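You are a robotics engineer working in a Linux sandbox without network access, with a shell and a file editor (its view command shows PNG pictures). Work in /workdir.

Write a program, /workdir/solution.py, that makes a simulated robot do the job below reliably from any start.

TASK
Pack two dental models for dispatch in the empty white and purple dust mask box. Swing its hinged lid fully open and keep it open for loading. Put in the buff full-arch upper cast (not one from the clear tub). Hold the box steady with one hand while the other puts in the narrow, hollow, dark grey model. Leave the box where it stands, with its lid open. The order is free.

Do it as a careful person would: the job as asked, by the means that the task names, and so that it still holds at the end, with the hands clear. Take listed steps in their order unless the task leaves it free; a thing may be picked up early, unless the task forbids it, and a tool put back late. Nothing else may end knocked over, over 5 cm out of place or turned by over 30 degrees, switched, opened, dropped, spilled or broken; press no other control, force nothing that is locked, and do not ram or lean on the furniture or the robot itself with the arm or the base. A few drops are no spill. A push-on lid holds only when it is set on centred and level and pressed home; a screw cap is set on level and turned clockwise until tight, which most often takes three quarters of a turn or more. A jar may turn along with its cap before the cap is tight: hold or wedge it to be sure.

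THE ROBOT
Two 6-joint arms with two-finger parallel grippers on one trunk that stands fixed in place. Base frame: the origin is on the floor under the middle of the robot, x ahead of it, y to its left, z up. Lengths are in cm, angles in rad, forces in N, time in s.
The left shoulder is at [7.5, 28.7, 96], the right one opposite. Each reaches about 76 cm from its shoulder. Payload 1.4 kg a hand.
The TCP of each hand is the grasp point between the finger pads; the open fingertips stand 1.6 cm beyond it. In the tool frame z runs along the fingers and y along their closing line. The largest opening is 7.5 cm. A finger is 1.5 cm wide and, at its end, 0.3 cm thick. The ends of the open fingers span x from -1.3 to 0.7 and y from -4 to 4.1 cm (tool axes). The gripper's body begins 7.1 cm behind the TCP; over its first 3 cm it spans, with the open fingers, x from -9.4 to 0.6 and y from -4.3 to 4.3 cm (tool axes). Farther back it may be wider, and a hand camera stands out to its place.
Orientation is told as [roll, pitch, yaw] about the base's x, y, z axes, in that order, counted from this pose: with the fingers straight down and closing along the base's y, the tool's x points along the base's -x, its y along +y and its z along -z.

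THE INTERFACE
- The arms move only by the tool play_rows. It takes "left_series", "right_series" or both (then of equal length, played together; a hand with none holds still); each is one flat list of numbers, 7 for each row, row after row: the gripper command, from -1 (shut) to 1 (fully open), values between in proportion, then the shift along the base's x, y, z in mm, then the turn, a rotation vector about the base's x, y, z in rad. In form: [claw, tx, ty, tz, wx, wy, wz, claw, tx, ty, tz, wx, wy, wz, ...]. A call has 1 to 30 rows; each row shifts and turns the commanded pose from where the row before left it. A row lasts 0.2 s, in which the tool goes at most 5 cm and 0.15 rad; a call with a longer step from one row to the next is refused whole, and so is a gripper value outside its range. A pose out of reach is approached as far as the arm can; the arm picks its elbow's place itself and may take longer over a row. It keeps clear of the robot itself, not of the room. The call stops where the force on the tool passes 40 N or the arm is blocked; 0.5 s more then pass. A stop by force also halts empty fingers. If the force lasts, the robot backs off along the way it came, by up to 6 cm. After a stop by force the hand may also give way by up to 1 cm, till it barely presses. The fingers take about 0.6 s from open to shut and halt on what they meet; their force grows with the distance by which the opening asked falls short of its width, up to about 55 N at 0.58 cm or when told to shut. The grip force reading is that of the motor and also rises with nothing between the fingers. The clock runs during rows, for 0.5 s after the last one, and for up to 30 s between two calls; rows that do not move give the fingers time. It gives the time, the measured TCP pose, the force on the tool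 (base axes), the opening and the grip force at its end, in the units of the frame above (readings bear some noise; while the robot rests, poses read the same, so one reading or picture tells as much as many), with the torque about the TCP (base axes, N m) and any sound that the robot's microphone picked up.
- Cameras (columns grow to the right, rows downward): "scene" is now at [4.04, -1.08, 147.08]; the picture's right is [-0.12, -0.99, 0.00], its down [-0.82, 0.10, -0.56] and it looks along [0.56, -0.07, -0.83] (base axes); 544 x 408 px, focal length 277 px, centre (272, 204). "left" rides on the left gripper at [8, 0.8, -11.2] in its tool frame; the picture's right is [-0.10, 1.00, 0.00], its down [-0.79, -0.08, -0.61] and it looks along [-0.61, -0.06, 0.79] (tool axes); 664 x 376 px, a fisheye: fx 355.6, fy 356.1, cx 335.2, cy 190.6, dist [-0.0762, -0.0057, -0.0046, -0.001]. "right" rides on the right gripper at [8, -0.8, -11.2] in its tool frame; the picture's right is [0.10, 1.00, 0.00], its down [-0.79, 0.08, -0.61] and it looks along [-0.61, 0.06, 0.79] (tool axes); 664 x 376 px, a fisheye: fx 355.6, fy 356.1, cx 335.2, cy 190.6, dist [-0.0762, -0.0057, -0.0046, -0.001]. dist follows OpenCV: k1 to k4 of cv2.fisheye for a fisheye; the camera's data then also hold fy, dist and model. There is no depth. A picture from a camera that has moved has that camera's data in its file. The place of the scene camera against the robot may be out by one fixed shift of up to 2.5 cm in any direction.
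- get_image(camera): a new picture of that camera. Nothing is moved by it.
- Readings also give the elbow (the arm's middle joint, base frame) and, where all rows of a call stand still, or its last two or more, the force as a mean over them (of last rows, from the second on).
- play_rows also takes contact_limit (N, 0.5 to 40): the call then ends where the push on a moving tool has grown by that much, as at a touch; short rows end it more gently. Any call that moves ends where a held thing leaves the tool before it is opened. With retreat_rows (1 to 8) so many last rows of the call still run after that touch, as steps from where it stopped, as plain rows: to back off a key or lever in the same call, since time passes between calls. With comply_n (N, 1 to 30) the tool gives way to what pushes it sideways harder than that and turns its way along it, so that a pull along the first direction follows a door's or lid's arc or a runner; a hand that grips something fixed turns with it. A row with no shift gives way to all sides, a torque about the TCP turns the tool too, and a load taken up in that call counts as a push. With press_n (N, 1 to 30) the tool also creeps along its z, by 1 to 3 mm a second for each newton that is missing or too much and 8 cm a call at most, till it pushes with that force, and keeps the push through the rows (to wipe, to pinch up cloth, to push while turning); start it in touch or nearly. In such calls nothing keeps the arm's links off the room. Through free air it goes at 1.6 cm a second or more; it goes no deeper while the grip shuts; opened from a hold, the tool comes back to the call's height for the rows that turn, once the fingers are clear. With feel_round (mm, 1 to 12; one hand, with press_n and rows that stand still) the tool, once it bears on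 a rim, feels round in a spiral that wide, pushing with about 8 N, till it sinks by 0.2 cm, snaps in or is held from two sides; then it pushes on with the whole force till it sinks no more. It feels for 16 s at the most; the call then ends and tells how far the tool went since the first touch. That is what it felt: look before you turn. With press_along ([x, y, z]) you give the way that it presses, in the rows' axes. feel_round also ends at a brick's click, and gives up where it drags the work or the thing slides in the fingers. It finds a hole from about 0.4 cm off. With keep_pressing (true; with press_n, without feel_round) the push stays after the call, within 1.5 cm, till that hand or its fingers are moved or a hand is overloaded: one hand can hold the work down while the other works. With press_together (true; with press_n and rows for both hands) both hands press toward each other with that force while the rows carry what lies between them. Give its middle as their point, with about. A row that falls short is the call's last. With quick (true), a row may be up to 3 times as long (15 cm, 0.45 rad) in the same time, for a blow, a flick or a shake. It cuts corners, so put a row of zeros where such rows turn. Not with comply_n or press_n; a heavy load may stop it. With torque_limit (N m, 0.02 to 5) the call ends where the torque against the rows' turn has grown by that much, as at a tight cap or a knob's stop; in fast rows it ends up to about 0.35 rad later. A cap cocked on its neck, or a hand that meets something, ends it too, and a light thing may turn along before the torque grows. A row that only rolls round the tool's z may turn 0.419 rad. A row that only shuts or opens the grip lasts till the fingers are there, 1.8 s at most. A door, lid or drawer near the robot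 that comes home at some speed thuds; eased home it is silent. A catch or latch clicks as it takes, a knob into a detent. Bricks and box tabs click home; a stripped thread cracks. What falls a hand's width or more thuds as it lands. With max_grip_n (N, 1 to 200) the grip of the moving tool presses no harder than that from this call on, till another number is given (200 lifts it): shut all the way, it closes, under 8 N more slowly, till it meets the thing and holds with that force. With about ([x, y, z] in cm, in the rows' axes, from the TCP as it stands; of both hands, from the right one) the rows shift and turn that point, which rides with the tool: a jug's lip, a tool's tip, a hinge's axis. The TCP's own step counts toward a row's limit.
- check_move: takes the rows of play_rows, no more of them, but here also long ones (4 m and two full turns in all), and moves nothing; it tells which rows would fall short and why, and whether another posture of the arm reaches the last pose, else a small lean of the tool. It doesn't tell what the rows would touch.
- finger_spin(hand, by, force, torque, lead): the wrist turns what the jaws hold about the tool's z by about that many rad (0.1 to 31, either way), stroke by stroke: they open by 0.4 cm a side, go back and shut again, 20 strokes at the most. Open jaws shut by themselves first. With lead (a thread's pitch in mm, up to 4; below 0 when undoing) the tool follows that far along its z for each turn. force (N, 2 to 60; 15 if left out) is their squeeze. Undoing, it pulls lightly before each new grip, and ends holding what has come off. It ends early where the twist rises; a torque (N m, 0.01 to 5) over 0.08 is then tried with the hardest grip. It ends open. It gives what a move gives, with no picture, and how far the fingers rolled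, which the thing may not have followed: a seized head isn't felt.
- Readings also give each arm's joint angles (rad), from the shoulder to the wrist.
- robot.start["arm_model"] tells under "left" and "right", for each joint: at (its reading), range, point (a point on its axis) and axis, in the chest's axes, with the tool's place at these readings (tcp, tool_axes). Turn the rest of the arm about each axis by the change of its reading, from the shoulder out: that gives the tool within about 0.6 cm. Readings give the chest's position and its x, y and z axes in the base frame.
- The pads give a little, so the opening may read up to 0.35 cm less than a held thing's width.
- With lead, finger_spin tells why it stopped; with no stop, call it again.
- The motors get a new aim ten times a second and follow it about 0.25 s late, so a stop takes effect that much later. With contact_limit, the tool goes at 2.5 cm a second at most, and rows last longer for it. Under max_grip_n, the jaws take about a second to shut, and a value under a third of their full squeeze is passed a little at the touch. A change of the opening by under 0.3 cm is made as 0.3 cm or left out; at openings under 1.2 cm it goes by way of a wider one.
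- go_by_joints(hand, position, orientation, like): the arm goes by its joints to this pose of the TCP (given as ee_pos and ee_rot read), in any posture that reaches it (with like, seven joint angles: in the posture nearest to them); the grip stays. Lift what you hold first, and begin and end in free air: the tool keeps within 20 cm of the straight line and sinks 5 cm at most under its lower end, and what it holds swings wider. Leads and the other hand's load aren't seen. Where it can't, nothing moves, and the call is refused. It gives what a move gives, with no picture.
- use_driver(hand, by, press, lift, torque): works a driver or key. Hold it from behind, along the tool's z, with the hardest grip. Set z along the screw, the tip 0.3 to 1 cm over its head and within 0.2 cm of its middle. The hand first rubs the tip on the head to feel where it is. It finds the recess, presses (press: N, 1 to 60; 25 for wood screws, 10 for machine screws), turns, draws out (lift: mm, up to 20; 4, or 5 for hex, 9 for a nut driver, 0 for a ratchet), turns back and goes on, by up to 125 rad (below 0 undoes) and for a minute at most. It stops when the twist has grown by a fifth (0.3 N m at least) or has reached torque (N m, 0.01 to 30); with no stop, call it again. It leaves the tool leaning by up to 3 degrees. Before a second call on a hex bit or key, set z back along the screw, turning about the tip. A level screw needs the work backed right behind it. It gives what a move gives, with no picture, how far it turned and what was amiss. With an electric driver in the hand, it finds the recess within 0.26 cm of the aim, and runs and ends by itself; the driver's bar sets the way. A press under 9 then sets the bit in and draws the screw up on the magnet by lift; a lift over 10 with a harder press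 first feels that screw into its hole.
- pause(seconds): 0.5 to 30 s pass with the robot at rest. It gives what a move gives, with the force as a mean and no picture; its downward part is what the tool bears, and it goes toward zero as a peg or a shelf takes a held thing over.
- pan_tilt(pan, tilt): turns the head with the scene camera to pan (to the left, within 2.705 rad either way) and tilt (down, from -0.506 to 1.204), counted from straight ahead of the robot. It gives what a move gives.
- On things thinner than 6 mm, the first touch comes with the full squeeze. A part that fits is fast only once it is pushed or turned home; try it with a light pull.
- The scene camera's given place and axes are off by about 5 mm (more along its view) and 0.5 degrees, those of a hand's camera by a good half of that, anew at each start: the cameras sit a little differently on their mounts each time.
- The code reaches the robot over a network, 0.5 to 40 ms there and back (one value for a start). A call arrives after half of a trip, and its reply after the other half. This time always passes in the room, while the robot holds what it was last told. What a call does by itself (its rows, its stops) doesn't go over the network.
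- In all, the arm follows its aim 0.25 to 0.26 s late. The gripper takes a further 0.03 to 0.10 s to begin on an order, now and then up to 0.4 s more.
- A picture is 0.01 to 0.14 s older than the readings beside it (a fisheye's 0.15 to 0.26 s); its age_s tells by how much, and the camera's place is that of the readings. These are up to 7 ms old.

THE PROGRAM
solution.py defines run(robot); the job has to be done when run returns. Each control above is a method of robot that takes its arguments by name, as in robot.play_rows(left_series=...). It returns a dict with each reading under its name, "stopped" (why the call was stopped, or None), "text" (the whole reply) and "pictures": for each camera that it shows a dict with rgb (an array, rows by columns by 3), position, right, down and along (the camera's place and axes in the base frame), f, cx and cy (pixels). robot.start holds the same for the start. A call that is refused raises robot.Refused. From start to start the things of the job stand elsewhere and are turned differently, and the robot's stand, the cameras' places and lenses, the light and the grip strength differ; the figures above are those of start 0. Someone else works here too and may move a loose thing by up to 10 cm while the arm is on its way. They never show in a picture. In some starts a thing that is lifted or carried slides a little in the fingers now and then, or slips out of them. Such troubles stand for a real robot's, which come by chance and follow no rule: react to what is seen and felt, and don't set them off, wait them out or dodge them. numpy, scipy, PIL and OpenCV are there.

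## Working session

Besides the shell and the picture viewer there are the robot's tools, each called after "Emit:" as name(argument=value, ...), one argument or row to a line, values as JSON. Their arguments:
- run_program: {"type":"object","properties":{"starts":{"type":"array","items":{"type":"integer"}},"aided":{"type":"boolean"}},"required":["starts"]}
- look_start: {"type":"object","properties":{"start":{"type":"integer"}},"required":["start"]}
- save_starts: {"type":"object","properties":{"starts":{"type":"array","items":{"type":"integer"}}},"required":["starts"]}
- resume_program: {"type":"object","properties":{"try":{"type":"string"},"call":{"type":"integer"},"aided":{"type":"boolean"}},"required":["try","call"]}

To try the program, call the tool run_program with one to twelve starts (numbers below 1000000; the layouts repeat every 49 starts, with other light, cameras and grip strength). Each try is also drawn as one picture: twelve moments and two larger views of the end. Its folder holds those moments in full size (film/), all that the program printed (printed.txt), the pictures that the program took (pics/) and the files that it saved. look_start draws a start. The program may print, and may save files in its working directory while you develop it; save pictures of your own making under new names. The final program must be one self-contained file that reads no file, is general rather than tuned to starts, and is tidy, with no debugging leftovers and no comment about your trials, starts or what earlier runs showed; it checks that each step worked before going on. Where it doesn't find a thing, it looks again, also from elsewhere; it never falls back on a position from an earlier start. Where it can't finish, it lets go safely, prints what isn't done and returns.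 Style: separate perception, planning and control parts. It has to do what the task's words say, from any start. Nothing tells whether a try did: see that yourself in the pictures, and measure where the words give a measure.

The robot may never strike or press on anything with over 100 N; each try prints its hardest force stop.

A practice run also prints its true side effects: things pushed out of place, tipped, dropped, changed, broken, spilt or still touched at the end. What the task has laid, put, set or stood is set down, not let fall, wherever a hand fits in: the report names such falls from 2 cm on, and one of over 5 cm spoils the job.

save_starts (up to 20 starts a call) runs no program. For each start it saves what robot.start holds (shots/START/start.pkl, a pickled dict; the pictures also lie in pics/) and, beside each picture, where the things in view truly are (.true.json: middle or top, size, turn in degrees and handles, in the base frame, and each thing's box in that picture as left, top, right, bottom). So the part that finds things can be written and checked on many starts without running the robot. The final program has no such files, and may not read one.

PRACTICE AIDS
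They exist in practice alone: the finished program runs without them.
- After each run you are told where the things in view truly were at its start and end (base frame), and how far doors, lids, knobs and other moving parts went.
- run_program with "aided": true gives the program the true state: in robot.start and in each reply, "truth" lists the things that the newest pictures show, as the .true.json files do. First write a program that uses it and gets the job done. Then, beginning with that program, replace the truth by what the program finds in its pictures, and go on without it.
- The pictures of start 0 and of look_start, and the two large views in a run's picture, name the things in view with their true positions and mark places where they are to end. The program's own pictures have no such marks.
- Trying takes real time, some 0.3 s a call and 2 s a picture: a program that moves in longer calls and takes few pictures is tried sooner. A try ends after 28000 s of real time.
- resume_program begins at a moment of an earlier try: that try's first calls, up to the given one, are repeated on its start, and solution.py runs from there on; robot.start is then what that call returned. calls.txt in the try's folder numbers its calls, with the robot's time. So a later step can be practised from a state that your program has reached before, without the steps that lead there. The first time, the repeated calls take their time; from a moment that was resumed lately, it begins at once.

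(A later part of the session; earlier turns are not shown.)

```bash
cd /workdir && cat src/c_plan.py | sed -n 300,560p; cat src/d_control.py
```

```text
            if edges[side] == "hinge":
                press = unit(press - UP * down[:, None])
                cost += shortfall(slope, 0.2, 0.0) + shortfall(angle_between(press, -away), 0.3, 0.65) + 0.3 * down ** 2
            else:
                cost += shortfall(slope, 0.27, 0.1) + shortfall(angle_between(press + 0.1 * UP, -away), 0.42, 0.75)
                cost += shortfall(HALF_WIDTH - point[:, 1], 6.5, 3.0)
            contacts[side] = Contact(pose, point, press, away)
            lids = np.concatenate([0 * angle, angle / 2, angle])
            poses = compose(room.box.pose, stacked([shifted(contacts[side].following(share * angle), press * 0.2)
                                                    for share in (0, 0.5, 1)]))
            cost += over_poses(room.cost(side, poses, 0.0, 0.9, 0.3, hand_cloud(0.0, 1.3), lids,
                                         {"walls": -3.5, "lid": -3.5}), len(rows))
            bulks.append(room.bulk(side, room.posture(side, poses)[0], 0.0))
        cost += over_poses(shortfall(apart(*bulks), 3.5, 1.5), len(rows))
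        return cost, lambda total: Crack({side: Contact(first(c.pose), c.point[0], c.press[0], c.away[0])
                                          for side, c in contacts.items()}, float(angle[0]), total)

    pairs = [("front", "hinge"), ("head", "foot"), ("head", "hinge"), ("foot", "hinge")]
    low, high = [0.35] + 2 * ([-1, 0.6, 0] + AXES_LOW), [0.8] + 2 * ([1, 3, 1.6] + AXES_HIGH)
    return best_of([Search(lambda rows, edges=dict(zip(SIDES, pair[::order])): trial(rows, edges), low, high, rng)
                    for pair in pairs for order in (1, -1)], 45)


@dataclass(frozen=True)
class Stroke:
    """A fingertip's way under the lid (box frame), with the poses at which it comes in and leaves."""
    side: str
    entry: tuple
    poses: list
    leave: tuple
    angle: float
    cost: float


def under_lid(axes, spot, angle):
    """Shut fingers whose tip lies over a spot of the lid and that just touch its underside.

    Gives the pose in the box's frame, and how far the fingers would wedge against the lid's edges.
    """
    lid = lid_pose(angle)
    axes = transposed(lid[1]) @ axes
    place = np.pad(spot, ((0, 0), (0, 1))) - turned(axes, TIP)
    fingers = hand_cloud(0.0, 0.5)
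    x, y, z = coordinates((place, axes), fingers.centres[fingers.centres[:, 2] > -3.6])
    beyond = np.maximum(np.maximum(np.abs(x) - HALF_LENGTH, -y - LID_DEPTH), 0)
    top = (z - 2.5 * beyond).max(1)
    wedge = (z - 0.6 * beyond).max(1) - top
    return compose(lid, (place - UP * top[:, None], axes)), wedge


def plan_stroke(room, rng):
    """One fingertip swings the lid as far toward its stop as it can."""
    room = replace(room, arms=None)
    begin, full = room.box.lid, LID_STOP + 0.06

    def way(rows, side, count):
        shares = np.linspace(0, 1, count)[:, None]
        angles = begin + shares * (rows[:, 0] - begin)
        values = (rows[:, 1:6] + shares[..., None] * (rows[:, 6:11] - rows[:, 1:6])).reshape(-1, 5)
        axes = about(2, -room.box.yaw) @ room.axes(side, room.box.middle, values[:, 2:])
        return *under_lid(axes, values[:, :2], angles.ravel()), angles.ravel(), values[:, :2]

    def trial(rows, side):
        count = len(rows)
        poses, wedge, angles, spots = way(rows, side, 5)
        inset = np.minimum(HALF_LENGTH - np.abs(spots[:, 0]), spots[:, 1] + LID_DEPTH)
        cost = shortfall(wedge, 0.05, 1.2) + shortfall(inset, 1.9, 0.9) + shortfall(-spots[:, 1], 6.5, 3.5)
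        cost += 0.002 * spots[:, 0] ** 2
        cost += room.cost(side, compose(room.box.pose, poses), 0.0, 1.0, 0.4, hand_cloud(0.0, 1.3), angles, {"lid": -3.6})
        ends = np.r_[:count, 4 * count:5 * count]
        clear = poses[0][ends] - 1.2 * lid_pose(angles[ends])[1][..., 2], poses[1][ends]
        cost = over_poses(cost, count) + 1.5 * (full - rows[:, 0]) + 0.3 * (rows[:, 0] < full - 0.04)
        cost += over_poses(room.cost(side, compose(room.box.pose, clear), 0.0, 0.7, 0.3, hand_cloud(0.0, 1.3), angles[ends]), count)
        cost += 0.1 * ((rows[:, 6:11] - rows[:, 1:6]) ** 2 * [0.3, 0.3, 1, 1, 1]).sum(1)

        def result(total):
            steps = way(rows, side, 3 + int((rows[0, 0] - begin) / 0.07))[0]
            return Stroke(side, (clear[0][0], clear[1][0]), list(zip(*steps)), (clear[0][1], clear[1][1]), rows[0, 0], total)

        return cost, result

    low = [min(begin + 0.35, full - 0.01)] + 2 * ([-8.5, -8.5] + AXES_LOW)
    high = [full] + 2 * ([8.5, -3.5] + AXES_HIGH)
    steady = rng.uniform(low, high, (400, 11))
    steady[:, 6:] = steady[:, 1:6]
    return best_of([Search(lambda rows, side=side: trial(rows, side), low, high, rng, seeds=[half])
                    for side in SIDES for half in (steady[:200], steady[200:])], 40)


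# ---------------------------------------------------------------- the models

@dataclass(frozen=True)
class Move:
    """A pose at which the fingers shut or open, and the straight way out from it."""
    pose: tuple
    out: np.ndarray


@dataclass(frozen=True)
class Transfer:
    """A pick in the thing's frame, the thing's pose in the tool's frame, and a place in the box's frame."""
    pick: Move
    held: tuple
    width: float
    place: Move
    fall: float
    cost: float


def way_out(axes, upright):
    """A direction between straight back and straight up that runs along the pads."""
    direction = UP * upright[:, None] - axes[..., 2] * (1 - upright[:, None])
    return unit(direction - axes[..., 1] * (direction * axes[..., 1]).sum(-1, keepdims=True))


PICK_LOW, PICK_HIGH = AXES_LOW + [-1.0, -1.0, 0], AXES_HIGH + [1.0, 0.8, 1]
PLACE_LOW, PLACE_HIGH = AXES_LOW + [-7.0, -2.0, 0.1, 0], AXES_HIGH + [7.0, 2.0, 4.0, 1]


def picking(room, side, shape, rows):
    """Grasps of a thing: their cost, the move, the thing's pose in the hand once gripped, and its width there."""
    thing = room.things[shape]
    axes = room.axes(side, thing[0], rows[:, :3])
    ends = carried(thing, shape.grips)
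    spans = ends[:, 1] - ends[:, 0]
    alike = axes[..., 1] @ unit(spans).T
    index = np.argmax(np.abs(alike), 1)
    span = spans[index] * np.sign(alike[np.arange(len(rows)), index])[:, None]
    middle = ends[index].mean(1)
    spot = PAD_SPOT + np.stack([rows[:, 3], 0 * rows[:, 3], rows[:, 4]], 1)
    pose = middle - turned(axes, spot), axes
    x, _, z = np.moveaxis(carried(inverse(pose), ends[index]), -1, 0)
    low, high, _ = finger_section(z)
    cost = shortfall(np.min([FINGER[0, 0] - z, x - low, high - x], axis=(0, 2)), 0.8, 0.1)
    swing = np.cross(unit(span), axes[..., 1])
    cost += shortfall(angle_between(span, axes[..., 1]), 0.03, 0.45)
    turn = rotation(swing)
    held = compose(inverse(pose), (middle + turned(turn, thing[0] - middle), turn @ thing[1]))
    out = way_out(axes, rows[:, 5])
    poses = stacked([shifted(pose, out * step) for step in (0, 2.0, 4.5)])
    cost += over_poses(room.cost(side, poses, shape.gap, 0.85, 0.4, hand_cloud(shape.gap, 1.2)), len(rows))
    return cost + shortfall(out[:, 2], 0.8, 0.4), Move(pose, out), held, np.linalg.norm(span, axis=1)


def placing(room, side, shape, held, gap, rows):
    """Ways to set a held thing down in the box: their cost, the move, and how far the thing then settles."""
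    room = room.without(shape)
    centre = carried(room.box.pose, np.pad(rows[:, 3:5], ((0, 0), (0, 1))))
    axes = room.axes(side, centre, rows[:, :3])
    turn = axes @ held[1]
    centre[:, 2] += CARD + rows[:, 5] - (turn[:, 2] @ shape.skin.T).min(1)
    pose = centre - turned(axes, held[0]), axes
    out = way_out(axes, rows[:, 6])
    steps = (0, 2.0, 4.5, 8.0)
    cost = over_poses(room.cost(side, stacked([shifted(pose, out * step) for step in steps]), gap, 1.0, 0.4,
                                hand_cloud(gap, 1.1)), len(rows))
    skin = stacked([(centre + out * step, turn) for step in steps])
    gaps = room.gaps(skin, Cloud(shape.skin, np.zeros(1, np.float32)))
    gaps.pop("bench")
    x, y, z = coordinates(compose(inverse(room.box.pose), skin), shape.skin)
    gaps["walls"] = corner_distance(np.minimum(HALF_LENGTH - np.abs(x), HALF_WIDTH - np.abs(y)) - CARD, z - RIM)
    cost += over_poses(crowding(gaps, 1.0, 0.35), len(rows))
    fall = centre[:, 2] - BENCH_Z - CARD - Shape.MIDDLE
    cost += 0.15 * fall + 1.5 * shortfall(fall, 1.2, 3.8) + 0.4 * np.clip(fall - 1.2, 0, 3) + 0.2 * (1 - turn[:, 2, 2])
    return cost + shortfall(out[:, 2], 0.7, 0.4), Move(pose, out), fall


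def release_gap(width):
    return min(round(2 * (width + 0.9)) / 2, FULL_GAP)


def in_frame(frame, move):
    """The first of many moves, seen from a frame."""
    back = inverse(frame)
    return Move(compose(back, first(move.pose)), back[1] @ move.out[0])


def plan_transfer(room, side, shape, rng, spot=None):
    """A grasp of a thing together with its place in the box, near a spot along the box where one is wished."""
    gap = release_gap(np.linalg.norm(np.diff(shape.grips[0], axis=0)))

    def trial(rows):
        pick_cost, pick, held, width = picking(room, side, shape, rows[:, :6])
        place_cost, place, fall = placing(room, side, shape, held, gap, rows[:, 6:])
        cost = pick_cost + place_cost + (0 if spot is None else 0.12 * np.abs(rows[:, 9] - spot))
        return cost, lambda total: Transfer(in_frame(room.things[shape], pick), first(held), float(width[0]),
                                            in_frame(room.box.pose, place), float(fall[0]), total)

    searches = []
    for low, high in ((-2.0, 0.0), (0.0, 2.0)):
        bounds = (PICK_LOW[:2] + [low] + PICK_LOW[3:], PICK_HIGH[:2] + [high] + PICK_HIGH[3:])
        grasps = Search(lambda rows: picking(room, side, shape, rows), *bounds, rng).advance(10).rows
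        for _ in range(2):
            seeds = np.hstack([grasps.repeat(4, 0), rng.uniform(PLACE_LOW, PLACE_HIGH, (4 * len(grasps), 7))])
            searches.append(Search(trial, PICK_LOW + PLACE_LOW, PICK_HIGH + PLACE_HIGH, rng, 48, [seeds]))
    return best_of(searches, 50)


def plan_place(room, side, shape, transfer, rng, spot=None):
    """A fresh place in the box for a thing that is already held."""
    def trial(rows):
        cost, place, fall = placing(room, side, shape, repeated(transfer.held, len(rows)), release_gap(transfer.width), rows)
        cost = cost + (0 if spot is None else 0.12 * np.abs(rows[:, 3] - spot))
        return cost, lambda total: replace(transfer, place=in_frame(room.box.pose, place), fall=float(fall[0]), cost=total)

    return best_of([Search(trial, PLACE_LOW, PLACE_HIGH, rng, 48) for _ in range(4)], 30)


# ---------------------------------------------------------------- steadying the box

@dataclass(frozen=True)
class Hold:
    """A pinch of a wall, or with no gap a press on its rim (box frame)."""
    move: Move
    gap: float
    cost: float


def plan_holds(room, side, rng):
    """The best pinch and the best press on each free wall, best first, well away from the other arm."""
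    room = replace(room, arms=None)
    toward_other = unit((SHOULDER[OTHER[side]] - SHOULDER[side]) * [1, 1, 0])

    def judged(name, rows, pose, gap, cost, touch):
        pose = compose(room.box.pose, pose)
        out = way_out(pose[1], rows[:, -1]) if gap else np.broadcast_to(UP, pose[0].shape)
        poses = stacked([shifted(pose, out * step) for step in (0, 2.0, 4.0)])
        cost = cost + over_poses(room.cost(side, poses, gap, 0.9, 0.4, hand_cloud(gap, 1.1), touch=touch), len(rows))
        cost += shortfall(EDGES[name][2] * (1 - np.abs(rows[:, 0])), 2.0, 0.8)
        intrusion = (carried(pose, hand_bulk(gap).centres) - room.box.middle) @ toward_other
        cost += 0.05 * np.maximum(intrusion.max(1) + 9, 0)
        return cost, lambda total: Hold(in_frame(room.box.pose, Move(pose, out)), gap, total)

    def pinch(rows, name):
        point = edge_point(name, rows[:, 0] * EDGES[name][2]) - UP * rows[:, 1:2] - EDGES[name][0] * CARD / 2
        axes = about(2, -room.box.yaw) @ room.axes(side, carried(room.box.pose, point), rows[:, 2:5])
        askew = np.arccos(np.abs(axes[..., 1] @ EDGES[name][0]).clip(0, 1))
        cost = shortfall(askew, 0.0, 0.13) + shortfall(rows[:, 1], 1.0, 0.3)
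        return judged(name, rows, (point - turned(axes, PAD_SPOT), axes), PINCH_GAP, cost, None)

    def press(rows, name, sign):
        point = edge_point(name, rows[:, 0] * EDGES[name][2]) - UP * CARD
        axes = about(2, -room.box.yaw) @ room.axes(side, carried(room.box.pose, point), rows[:, 2:5])
        pose, slope, cost = lean_on_edge(point, sign * EDGES[name][0], axes, rows[:, 1])
        return judged(name, rows, pose, 0.0, cost + shortfall(slope, 1.0, 0.75) + 1.5, {"walls": -3.5})

    holds = []
    for name in ("front", "head", "foot"):
        trials = [lambda rows: pinch(rows, name), lambda rows: press(rows, name, 1), lambda rows: press(rows, name, -1)]
        holds += [Search(trial, [-1, 0.3] + AXES_LOW + [0], [1, 2.0] + AXES_HIGH + [1], rng, 40).advance(60).result()
                  for trial in trials]
    return sorted(holds, key=lambda hold: hold.cost)

# =====================================================================================
# Control: the arms follow ways in joint space, each joint led by its friction
# =====================================================================================

JOINT_FRICTION = np.radians([0.17, 0.76, 0.38, 0.29, 0.39, 0.29])
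ROWS_PER_CALL = 30


class Setback(Exception):
    """A step did not work out."""


def tip_of(pose):
    return pose[0] + turned(pose[1], TIP)


def turn_between(first_axes, second_axes):
    return rotation_vector(second_axes @ transposed(first_axes))


class Arm:
    """What one arm was last told, and how its joints trail that."""

    def __init__(self, side, pose):
        self.side, self.aim, self.claw = side, pose, 1.0
        self.heading, self.sag = np.zeros(6), np.zeros(6)

    def rows(self, way):
        """One row for each posture of a way after its first."""
        rows = []
        for before, joints in zip(way, way[1:]):
            self.heading = np.where(np.abs(joints - before) > 5e-4, np.sign(joints - before), self.heading)
            pose = pose_at(self.side, joints + self.sag + JOINT_FRICTION * self.heading)
            rows.append(np.concatenate([10 * (pose[0] - self.aim[0]), turn_between(self.aim[1], pose[1])]))
            self.aim = pose
        return np.array(rows)

    def learn(self, joints):
        """Take note of where a free motion came to rest."""
        lead = wrapped(joints_for(self.side, self.aim)[0] - joints)
        self.sag = np.clip(lead - JOINT_FRICTION * self.heading, -0.06, 0.06)


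class Body:
    """The robot's arms, grippers and cameras."""

    def __init__(self, robot):
        self.robot, self.reading = robot, robot.start
        self.arms = {side: Arm(side, self.pose(side)) for side in SIDES}

    def pose(self, side):
        return (np.array(self.reading[f"{side}_ee_pos"], float),
                Rotation.from_euler("xyz", self.reading[f"{side}_ee_rot"]).as_matrix() @ FINGERS_DOWN)

    def joints(self, side):
        return np.delete(np.array(self.reading[f"{side}_joint angles"], float), 2)

    def gap(self, side):
        return float(self.reading[f"{side}_finger_gap"])

    def picture(self, camera):
        return self.robot.get_image(camera=camera)["pictures"][camera]

    def turn_head(self, pan, tilt):
        self.reading = self.robot.pan_tilt(pan=pan, tilt=tilt)

    def _play(self, rows, **options):
        """Play rows of the hands together, splitting any that is too long."""
        longest = np.max([np.maximum(np.linalg.norm(part[:, :3], axis=1) / 48, np.linalg.norm(part[:, 3:], axis=1) / 0.145)
                          for part in rows.values()], 0)
        pieces = np.maximum(np.ceil(longest), 1).astype(int)
        series = {side: np.insert((part / pieces[:, None]).repeat(pieces, 0), 0, self.arms[side].claw, axis=1)
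                  for side, part in rows.items()}
        for begin in range(0, pieces.sum(), ROWS_PER_CALL):
            call = {f"{side}_series": part[begin:begin + ROWS_PER_CALL].ravel().tolist() for side, part in series.items()}
            self.reading = self.robot.play_rows(**call, **options)
            if self.reading["stopped"]:
                for side in rows:
                    self.arms[side].aim = self.pose(side)
                    self.arms[side].heading, self.arms[side].sag = np.zeros(6), np.zeros(6)
                raise Setback(f"a move was stopped: {self.reading['stopped']}")

    def follow(self, ways, pace=3.5, free=True):
        """Move along ways given as equally many postures for each side, at a pace in cm a row, gently at both ends."""
        knots = np.arange(len(next(iter(ways.values()))))
        fine = np.linspace(0, knots[-1], 40 * knots[-1] + 1)

        def postures(side, at):
            return np.stack([np.interp(at, knots, column) for column in np.array(ways[side]).T], 1)

        travel = np.zeros(len(fine) - 1)
        for side in ways:
            place, axes = pose_at(side, postures(side, fine))
            travel = np.max([travel, np.linalg.norm(np.diff(place, axis=0), axis=1),
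                             28 * np.linalg.norm(turn_between(axes[:-1], axes[1:]), axis=1)], 0)
        done = np.cumsum(travel)
        effort = np.concatenate([[0], np.cumsum(travel / np.minimum(pace, 0.6 + 0.3 * np.minimum(done, done[-1] - done)) + 1e-9)])
        at = np.interp(np.linspace(0, effort[-1], int(effort[-1]) + 2), effort, fine)
        self._play({side: self.arms[side].rows(postures(side, np.append(at, at[-1]))) for side in ways})
        for side in ways if free else ():
            self.arms[side].learn(self.joints(side))

    def settle(self, goals, within=0.15):
        """Nudge free arms until their fingertips read as at the goal postures."""
        for _ in range(3):
            ways = {side: [self.joints(side), goal] for side, goal in goals.items()
                    if np.linalg.norm(tip_of(pose_at(side, goal)) - tip_of(self.pose(side))) > within}
            if ways:
                self.follow(ways)

    def set_gap(self, gaps, force=200, rows=2):
        """Open or shut fingers to these gaps, pressing no harder than force."""
        for side, gap in gaps.items():
            self.arms[side].claw = 2 * gap / FULL_GAP - 1
        self._play({side: np.zeros((rows, 6)) for side in gaps}, max_grip_n=force)
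```

```bash
cd /workdir && cat src/b_things.py; cat dev/hooks.py
```

```text
# ---------------------------------------------------------------- the models and the clutter

def ramp(value, low, high):
    return np.clip((value - low) / (high - low), 0, 1)


def disc(radius):
    return cv2.getStructuringElement(cv2.MORPH_ELLIPSE, (2 * int(radius) + 1,) * 2)


@dataclass(frozen=True)
class Find:
    """A thing's pose, how well its outline fits the picture, and how much of it was in sight."""
    pose: tuple
    fit: float
    in_sight: float


class Top:
    """A picture redrawn on a level plane through the models' middles, with colours against the bare bench."""
    LEVEL = BENCH_Z + Shape.MIDDLE

    def __init__(self, view, offset, box, arms, low, high, step):
        camera = view.camera(offset)
        self.eye, self.low, self.step = camera[0], np.array(low, float), step
        xs, ys = (np.arange(a, b, step) for a, b in zip(low, high))
        self.places = np.stack(np.meshgrid(xs, ys, [self.LEVEL]), -1)[:, :, 0]
        colours = view.sample(np.dstack([view.light, view.red, view.blue, ~view.own]), view.pixels(self.places, camera))
        local = compose(inverse(box.pose), camera)
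        on_box = box_surface(local[0], unit(self.places - self.eye) @ box.pose[1], box.lid)[1] > 0
        hidden = cv2.dilate(np.uint8(on_box), disc(0.7 / step))
        for centres, radii in arms:
            for centre, radius in zip(centres, radii):
                self._hide_ball(hidden, centre, radius)
        self.free = (colours[..., 3] > 0.99) & (hidden == 0) & ((self.places - self.eye) @ camera[1][:, 2] > 1)
        light, self.red, self.blue = np.moveaxis(colours[..., :3] - self._bare_bench(colours[..., :3]), -1, 0)
        self.shade = -light

    def cells(self, points):
        """Where points show on the plane, as (column, row)."""
        scale = (self.eye[2] - self.LEVEL) / np.maximum(self.eye[2] - points[..., 2:], 0.5)
        return (self.eye[:2] + (points[..., :2] - self.eye[:2]) * scale - self.low) / self.step

    def _hide_ball(self, hidden, centre, radius):
        if centre[2] - radius < self.eye[2] - 1:
            shell = centre + radius * unit(np.indices((3, 3, 3)).reshape(3, -1).T - 1.0)
            cv2.fillConvexPoly(hidden, cv2.convexHull(np.round(self.cells(shell)).astype(np.int32)), 1)

    def _bare_bench(self, colours):
        """The colour that the bench would have at each place with nothing on it."""
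        skip = max(1, round(1.0 / self.step))
        coarse, free = colours[::skip, ::skip], self.free[::skip, ::skip]
        bright = ndimage.percentile_filter(np.where(free, coarse[..., 0], -9), 85, 15)
        plain = free & (coarse[..., 0] > bright - 0.35) & (coarse[..., 0] > -0.8)
        for width, slack in ((7, 0.15), (4, 0.07), (3, 0.0)):
            weight = plain[..., None] + 1e-6 * free[..., None] + 1e-12
            bare = (ndimage.gaussian_filter(coarse * weight, (width, width, 0), truncate=8)
                    / ndimage.gaussian_filter(weight, (width, width, 0), truncate=8))
            plain = free & (np.abs(coarse - bare) < [0.25, slack, slack]).all(-1)
        return cv2.resize(np.float32(bare), None, fx=skip, fy=skip)[:len(colours), :colours.shape[1]]

    def likeness(self, shape):
        """How much each place has the colour of a thing, from 0 to 1."""
        red, blue = (cv2.GaussianBlur(channel, (0, 0), 0.1 / self.step) for channel in (self.red, self.blue))
        if shape is CAST:
            nearby = cv2.dilate(cv2.GaussianBlur(-blue * self.free, (0, 0), 0.4 / self.step), disc(1.0 / self.step))
            return ramp(-blue / np.clip(nearby, 0.3, 0.5), 0.38, 0.55) * ramp(red, -0.06, 0.0) * self.free
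        grey = ramp(blue - red, 0.42, 0.3) * ramp(red + blue, 0.55, 0.4) * ramp(blue, -0.2, -0.1)
        return ramp(self.shade, 0.15, 0.3) * ramp(red + blue + 0.09 * self.shade, 0.08, 0.14) * grey * self.free

    def silhouette(self, shape, pose, corner, size):
        rings = np.round((self.cells(carried(pose, shape.corners)) - corner) * 8).astype(np.int32)
        image = np.zeros(size, np.uint8)
        following = np.roll(rings, -1, axis=1)
        for side in np.stack([rings[:-1], following[:-1], following[1:], rings[1:]], 2).reshape(-1, 4, 2):
            cv2.fillConvexPoly(image, side, 1, cv2.LINE_8, 3)
        for ring in rings[[0, -1]]:
            cv2.fillPoly(image, [ring], 1, cv2.LINE_8, 3)
        return image

    def finds(self, shape):
        """The thing's best pose in each patch of its colour and size, best first."""
        likeness = self.likeness(shape)
        patches = cv2.morphologyEx(np.uint8(likeness > 0.5), cv2.MORPH_OPEN, disc(0.35 / self.step))
        count, labels, stats, middles = cv2.connectedComponentsWithStats(cv2.morphologyEx(patches, cv2.MORPH_CLOSE, disc(0.3 / self.step)))
        found = [self._fit(shape, likeness, labels == k, middles[k]) for k in range(1, count)
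                 if 5 < stats[k, cv2.CC_STAT_AREA] * self.step ** 2 < 90]
        return sorted(found, key=lambda find: -find.fit)

    def _fit(self, shape, likeness, patch, middle):
        reach = int(8 / self.step)
        corner = np.maximum(np.round(middle).astype(int) - reach, 0)
        window = np.s_[corner[1]:corner[1] + 2 * reach, corner[0]:corner[0] + 2 * reach]
        free = np.float32(self.free[window])
        seen = np.float32(np.maximum(likeness[window], patch[window] * 0.8) * cv2.dilate(np.uint8(patch[window]), disc(2.0 / self.step)))

        def posed(rest, x, y, yaw):
            return compose((np.array([x, y, BENCH_Z]), about(2, yaw)), shape.rests[rest])

        def overlap(rest, values):
            image = self.silhouette(shape, posed(rest, *values), corner, free.shape)
            both, drawn = (seen * image).sum(), (free * image).sum()
            in_sight = drawn / max(image.sum(), 1)
            return both / (seen.sum() + drawn - both) - 0.15 * (1 - in_sight) - 0.04 * (rest > 0), in_sight

        def climb(rest, values, steps):
            best = overlap(rest, values)[0]
            for step in steps:
                for change in np.vstack([np.eye(3), -np.eye(3)]) * [step, step, step / 2.5]:
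                    while (score := overlap(rest, values + change)[0]) > best:
                        best, values = score, values + change
            return best, rest, values

        x, y = self.low + middle * self.step
        guesses = [(overlap(rest, (x, y, yaw))[0], rest, np.array([x, y, yaw]))
                   for rest in range(len(shape.rests)) for yaw in np.arange(0, 2 * np.pi, np.pi / 8)]
        guesses.sort(key=lambda guess: -guess[0])
        guesses = [guess for guess in guesses if guess[1] == 0][:4] + [guess for guess in guesses if guess[1]][:6]
        climbs = sorted((climb(*guess[1:], (0.5, 0.25)) for guess in guesses), key=lambda result: -result[0])
        fit, rest, values = max((climb(*result[1:], (0.15, 0.08, 0.05)) for result in climbs[:3]), key=lambda result: result[0])
        return Find(posed(rest, *values), float(fit), float(overlap(rest, values)[1]))

    @cached_property
    def strewn(self):
        """The patches, numbered, where something other than the bare bench shows beyond its front edge."""
        detail = np.abs(self.shade - cv2.GaussianBlur(self.shade, (0, 0), 0.6 / self.step)) > 0.05
        busy = cv2.GaussianBlur(np.float32(detail & self.free), (0, 0), 1.0 / self.step) > 0.5
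        odd = self.free & ((np.hypot(self.red, self.blue) > 0.13) | (self.shade > 0.6) | busy)
        lines = np.flatnonzero(((detail | odd)[:, self.places[0, :, 0] < 45]).mean(0) > 0.55)
        odd[:, :lines.max(initial=0) + int(1.5 / self.step)] = False
        odd = cv2.morphologyEx(np.uint8(odd), cv2.MORPH_OPEN, disc(0.6 / self.step))
        return ndimage.label(ndimage.binary_fill_holes(cv2.morphologyEx(odd, cv2.MORPH_CLOSE, disc(1.2 / self.step))))[0]

    def alone(self, shape, find):
        """How much of the patch that a find lies in is the thing itself: little for a part of a jar or a heap."""
        image = self.silhouette(shape, find.pose, 0, self.free.shape)
        patch = np.isin(self.strewn, np.setdiff1d(self.strewn[image > 0], [0])) | (image > 0)
        return float((patch & (cv2.dilate(image, disc(1.2 / self.step)) > 0)).sum() / max(patch.sum(), 1))

    def best_find(self, shape, box):
        """The likeliest find in a picture of the whole bench: one that fits, stands alone and is near the box."""
        def merit(find):
            remote = max(np.linalg.norm(find.pose[0] - box.middle) - 35, 0)
            return find.fit + 0.6 * self.alone(shape, find) - 0.025 * remote

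        find = max(self.finds(shape), key=merit, default=None)
        return find if find and merit(find) > 1.0 else None

    def clutter(self, box, things):
        """A distance field of all else on the bench, each taken to stand as tall as its outline allows."""
        tall = self.strewn > 0
        for number in range(1, self.strewn.max() + 1):
            patch = self.strewn == number
            is_cloth = patch.sum() * self.step ** 2 > 90 and np.percentile(self.blue[patch], 40) > 0.2
            tall &= ~(patch & is_cloth)
        corner = np.array([*self.low - 4, BENCH_Z - 4.5])
        spots = corner + np.moveaxis(np.indices((*np.ceil(np.array(tall.shape[::-1]) * self.step + 8).astype(int), 22)), 0, -1)
        rows_columns = np.moveaxis(self.cells(spots[:, :, 5:14])[..., ::-1], -1, 0)
        shows, hidden = (ndimage.map_coordinates(np.uint8(mask), rows_columns, order=0) > 0 for mask in (tall, ~self.free))
        standing = np.logical_and.accumulate(shows | hidden, axis=2)
        solid = np.zeros(spots.shape[:3], bool)
        solid[:, :, 5:14] = np.logical_or.accumulate((standing & shows)[..., ::-1], axis=2)[..., ::-1]
        x, y, _ = np.moveaxis(carried(inverse(box.pose), spots[:, :, 0]), -1, 0)
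        solid[corner_distance(np.abs(x) - HALF_LENGTH, np.abs(y) - HALF_WIDTH) < 3.0] = False
        for position, _ in things.values():
            solid[np.linalg.norm(spots[:, :, 0, :2] - position[:2], axis=-1) < 6.5] = False
        return Field(solid, corner, 1.0) if solid.any() else None

# ---- dev hooks
import pickle,time,traceback
np.set_printoptions(precision=2,suppress=True,linewidth=200)
LOG=open('log.txt','w');G={'n':0,'truth':{},'calls':0,'job':None}
def log(*a):
    print(f"[{G['calls']}]",*a,file=LOG);LOG.flush()
def _truth(o):
    for t in o.get('truth') or []: G['truth'][t['name']]=t
class _Robot:
    def __init__(s,r): s.r=r;s.start=r.start;s.Refused=r.Refused;_truth(r.start)
    def __getattr__(s,n):
        def f(**k):
            o=getattr(s.r,n)(**k);G['calls']+=1;_truth(o)
            ex=[l for l in o.get('text','').split('\n') if l and not l.startswith(('time','left','right','chest','head','truth'))]
            if n=='play_rows' and (ex or o['stopped']): log('  NOTE',str(ex)[:300],o['stopped'])
            if n=='get_image':
                G['n']+=1;c=k['camera'];j=G['job']
                pickle.dump(dict(cam=o['pictures'][c],name=c,read={k:v for k,v in j.body.reading.items() if k not in('pictures','truth')},truth=dict(G['truth']),
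                  box=None if j.box is None else (j.box.x,j.box.y,j.box.yaw,j.box.lid),off={h:(o.shift,o.turn) for h,o in dict(j.offsets,scene=j.head_offset).items()},mounts=j.mounts,things={k.name:v for k,v in j.things.items()}),open(f"snap{G['n']:02d}_{c}.pkl",'wb'))
            return o
        return f
def tb():
    b=G['truth'].get('dust mask box');l=G['truth'].get('dust mask box lid')
    return f"TRUE {b['centre'][:2]} {b['yaw']} t{b['tilt']} lid {l['now']}" if b and l else ''
def fb(b): return f"box {b.x:.1f} {b.y:.1f} {np.degrees(b.yaw):.0f} lid {np.degrees(b.lid):.0f}"
def fo(o): return f"{o.shift}{np.degrees(o.turn).round(1)}"
def wrap(owner,name,after):
    old=getattr(owner,name) if owner else globals()[name]
    def new(*a,**k):
        t=time.time();r=old(*a,**k);m=after(r,*a,**k)
        if m: log(name,m,f'({time.time()-t:.0f}s)')
        return r
    setattr(owner,name,new) if owner else globals().__setitem__(name,new)
_fit=BoxFitter.fit
def fit(s,*a,**k):
    r=_fit(s,*a,**k);G.setdefault('fits',[]).append(r);return r
BoxFitter.fit=fit
def lastfits():
    F=G.pop('fits',[]);F=sorted(F,key=lambda s:-s.support*s.share)[:2];return ' '.join(f'<{f.support:.0f} {f.share:.2f} d{f.doubt:.2f} l{np.degrees(f.box.lid):.0f}>' for f in F)
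def tt(shape):
    t=G['truth'].get({CAST:'buff upper cast',MODEL:'hollow printed model'}[shape]);return f"TRUE {t['centre']} {t['yaw']} t{t['tilt']}" if t else ''
def fp(p): return f"{p[0].round(1)} {np.degrees(np.arctan2(p[1][1,0],p[1][0,0])):.0f} up{p[1][2,2]:.1f}"
wrap(Job,'find_box',lambda r,j:f"{fb(j.box)} {tb()} L{fo(j.offsets['left'])} R{fo(j.offsets['right'])} H{j.head_offset.shift} {lastfits()} "+' '.join(fp(p) for p in j.things.values()))
wrap(Job,'sight_box',lambda r,j,side,*a,**k:f"#{G['n']} {side[0]} {r} {fb(j.box)} {tb()} {fo(j.offsets[side])} {lastfits()}")
wrap(Job,'sight_thing',lambda r,j,side,shape,*a:f"#{G['n']} {side[0]} {r} {fp(j.things[shape])} {tt(shape)}")
wrap(None,'plan_path',lambda r,room,side,*a:r[1]>1 and f"{side[0]} cost {r[1]:.1f}")
wrap(None,'plan_look',lambda r,room,side,*a:r[1]>3 and f"{side[0]} cost {r[1]:.1f}")
wrap(None,'plan_crack',lambda c,*a:f"{c.cost:.2f} ang {np.degrees(c.angle):.0f} "+' '.join(f"{k.point[:2].round(1)} b{np.degrees(np.arcsin(k.away[2])):.0f}" for k in c.contacts.values()))
wrap(None,'plan_stroke',lambda c,*a:f"{c.side[0]} {c.cost:.2f} ->{np.degrees(c.angle):.0f}")
for n in('plan_transfer','plan_place'): wrap(None,n,lambda c,room,side,shape,*a,**k:f"{side[0]} {shape.name} {c.cost:.2f} fall {c.fall:.1f} at {fp(compose(c.place.pose,c.held))}")
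wrap(None,'plan_holds',lambda H,*a:' '.join(f"{'pinch' if h.gap else 'press'} {h.cost:.1f} {h.move.pose[0][:2].round()}" for h in H[:3]))
wrap(Body,'set_gap',lambda r,b,gaps,force=200,*a:force<100 and ' '.join(f"{h[0]} gap {b.gap(h)} F {b.reading[h+'_grasp_force']}" for h in gaps))
def _ferr(r,b,ways,pace=0,free=True):
    E={h:tip_of(b.pose(h))-tip_of(pose_at(h,w[-1])) for h,w in ways.items()}
    if VERBOSE or not free or max(np.linalg.norm(e) for e in E.values())>1.0: return ' '.join(f"{h[0]} {e}" for h,e in E.items())
wrap(Body,'follow',_ferr)
VERBOSE=False
_init=Job.__init__
def init(s,r): _init(s,r);G['job']=s
Job.__init__=init
_run=run
def run(robot):
    try: _run(_Robot(robot))
    except Exception:
        log(traceback.format_exc());print(traceback.format_exc()[-600:])
    log('END',G['job'].body.reading['time'])
```

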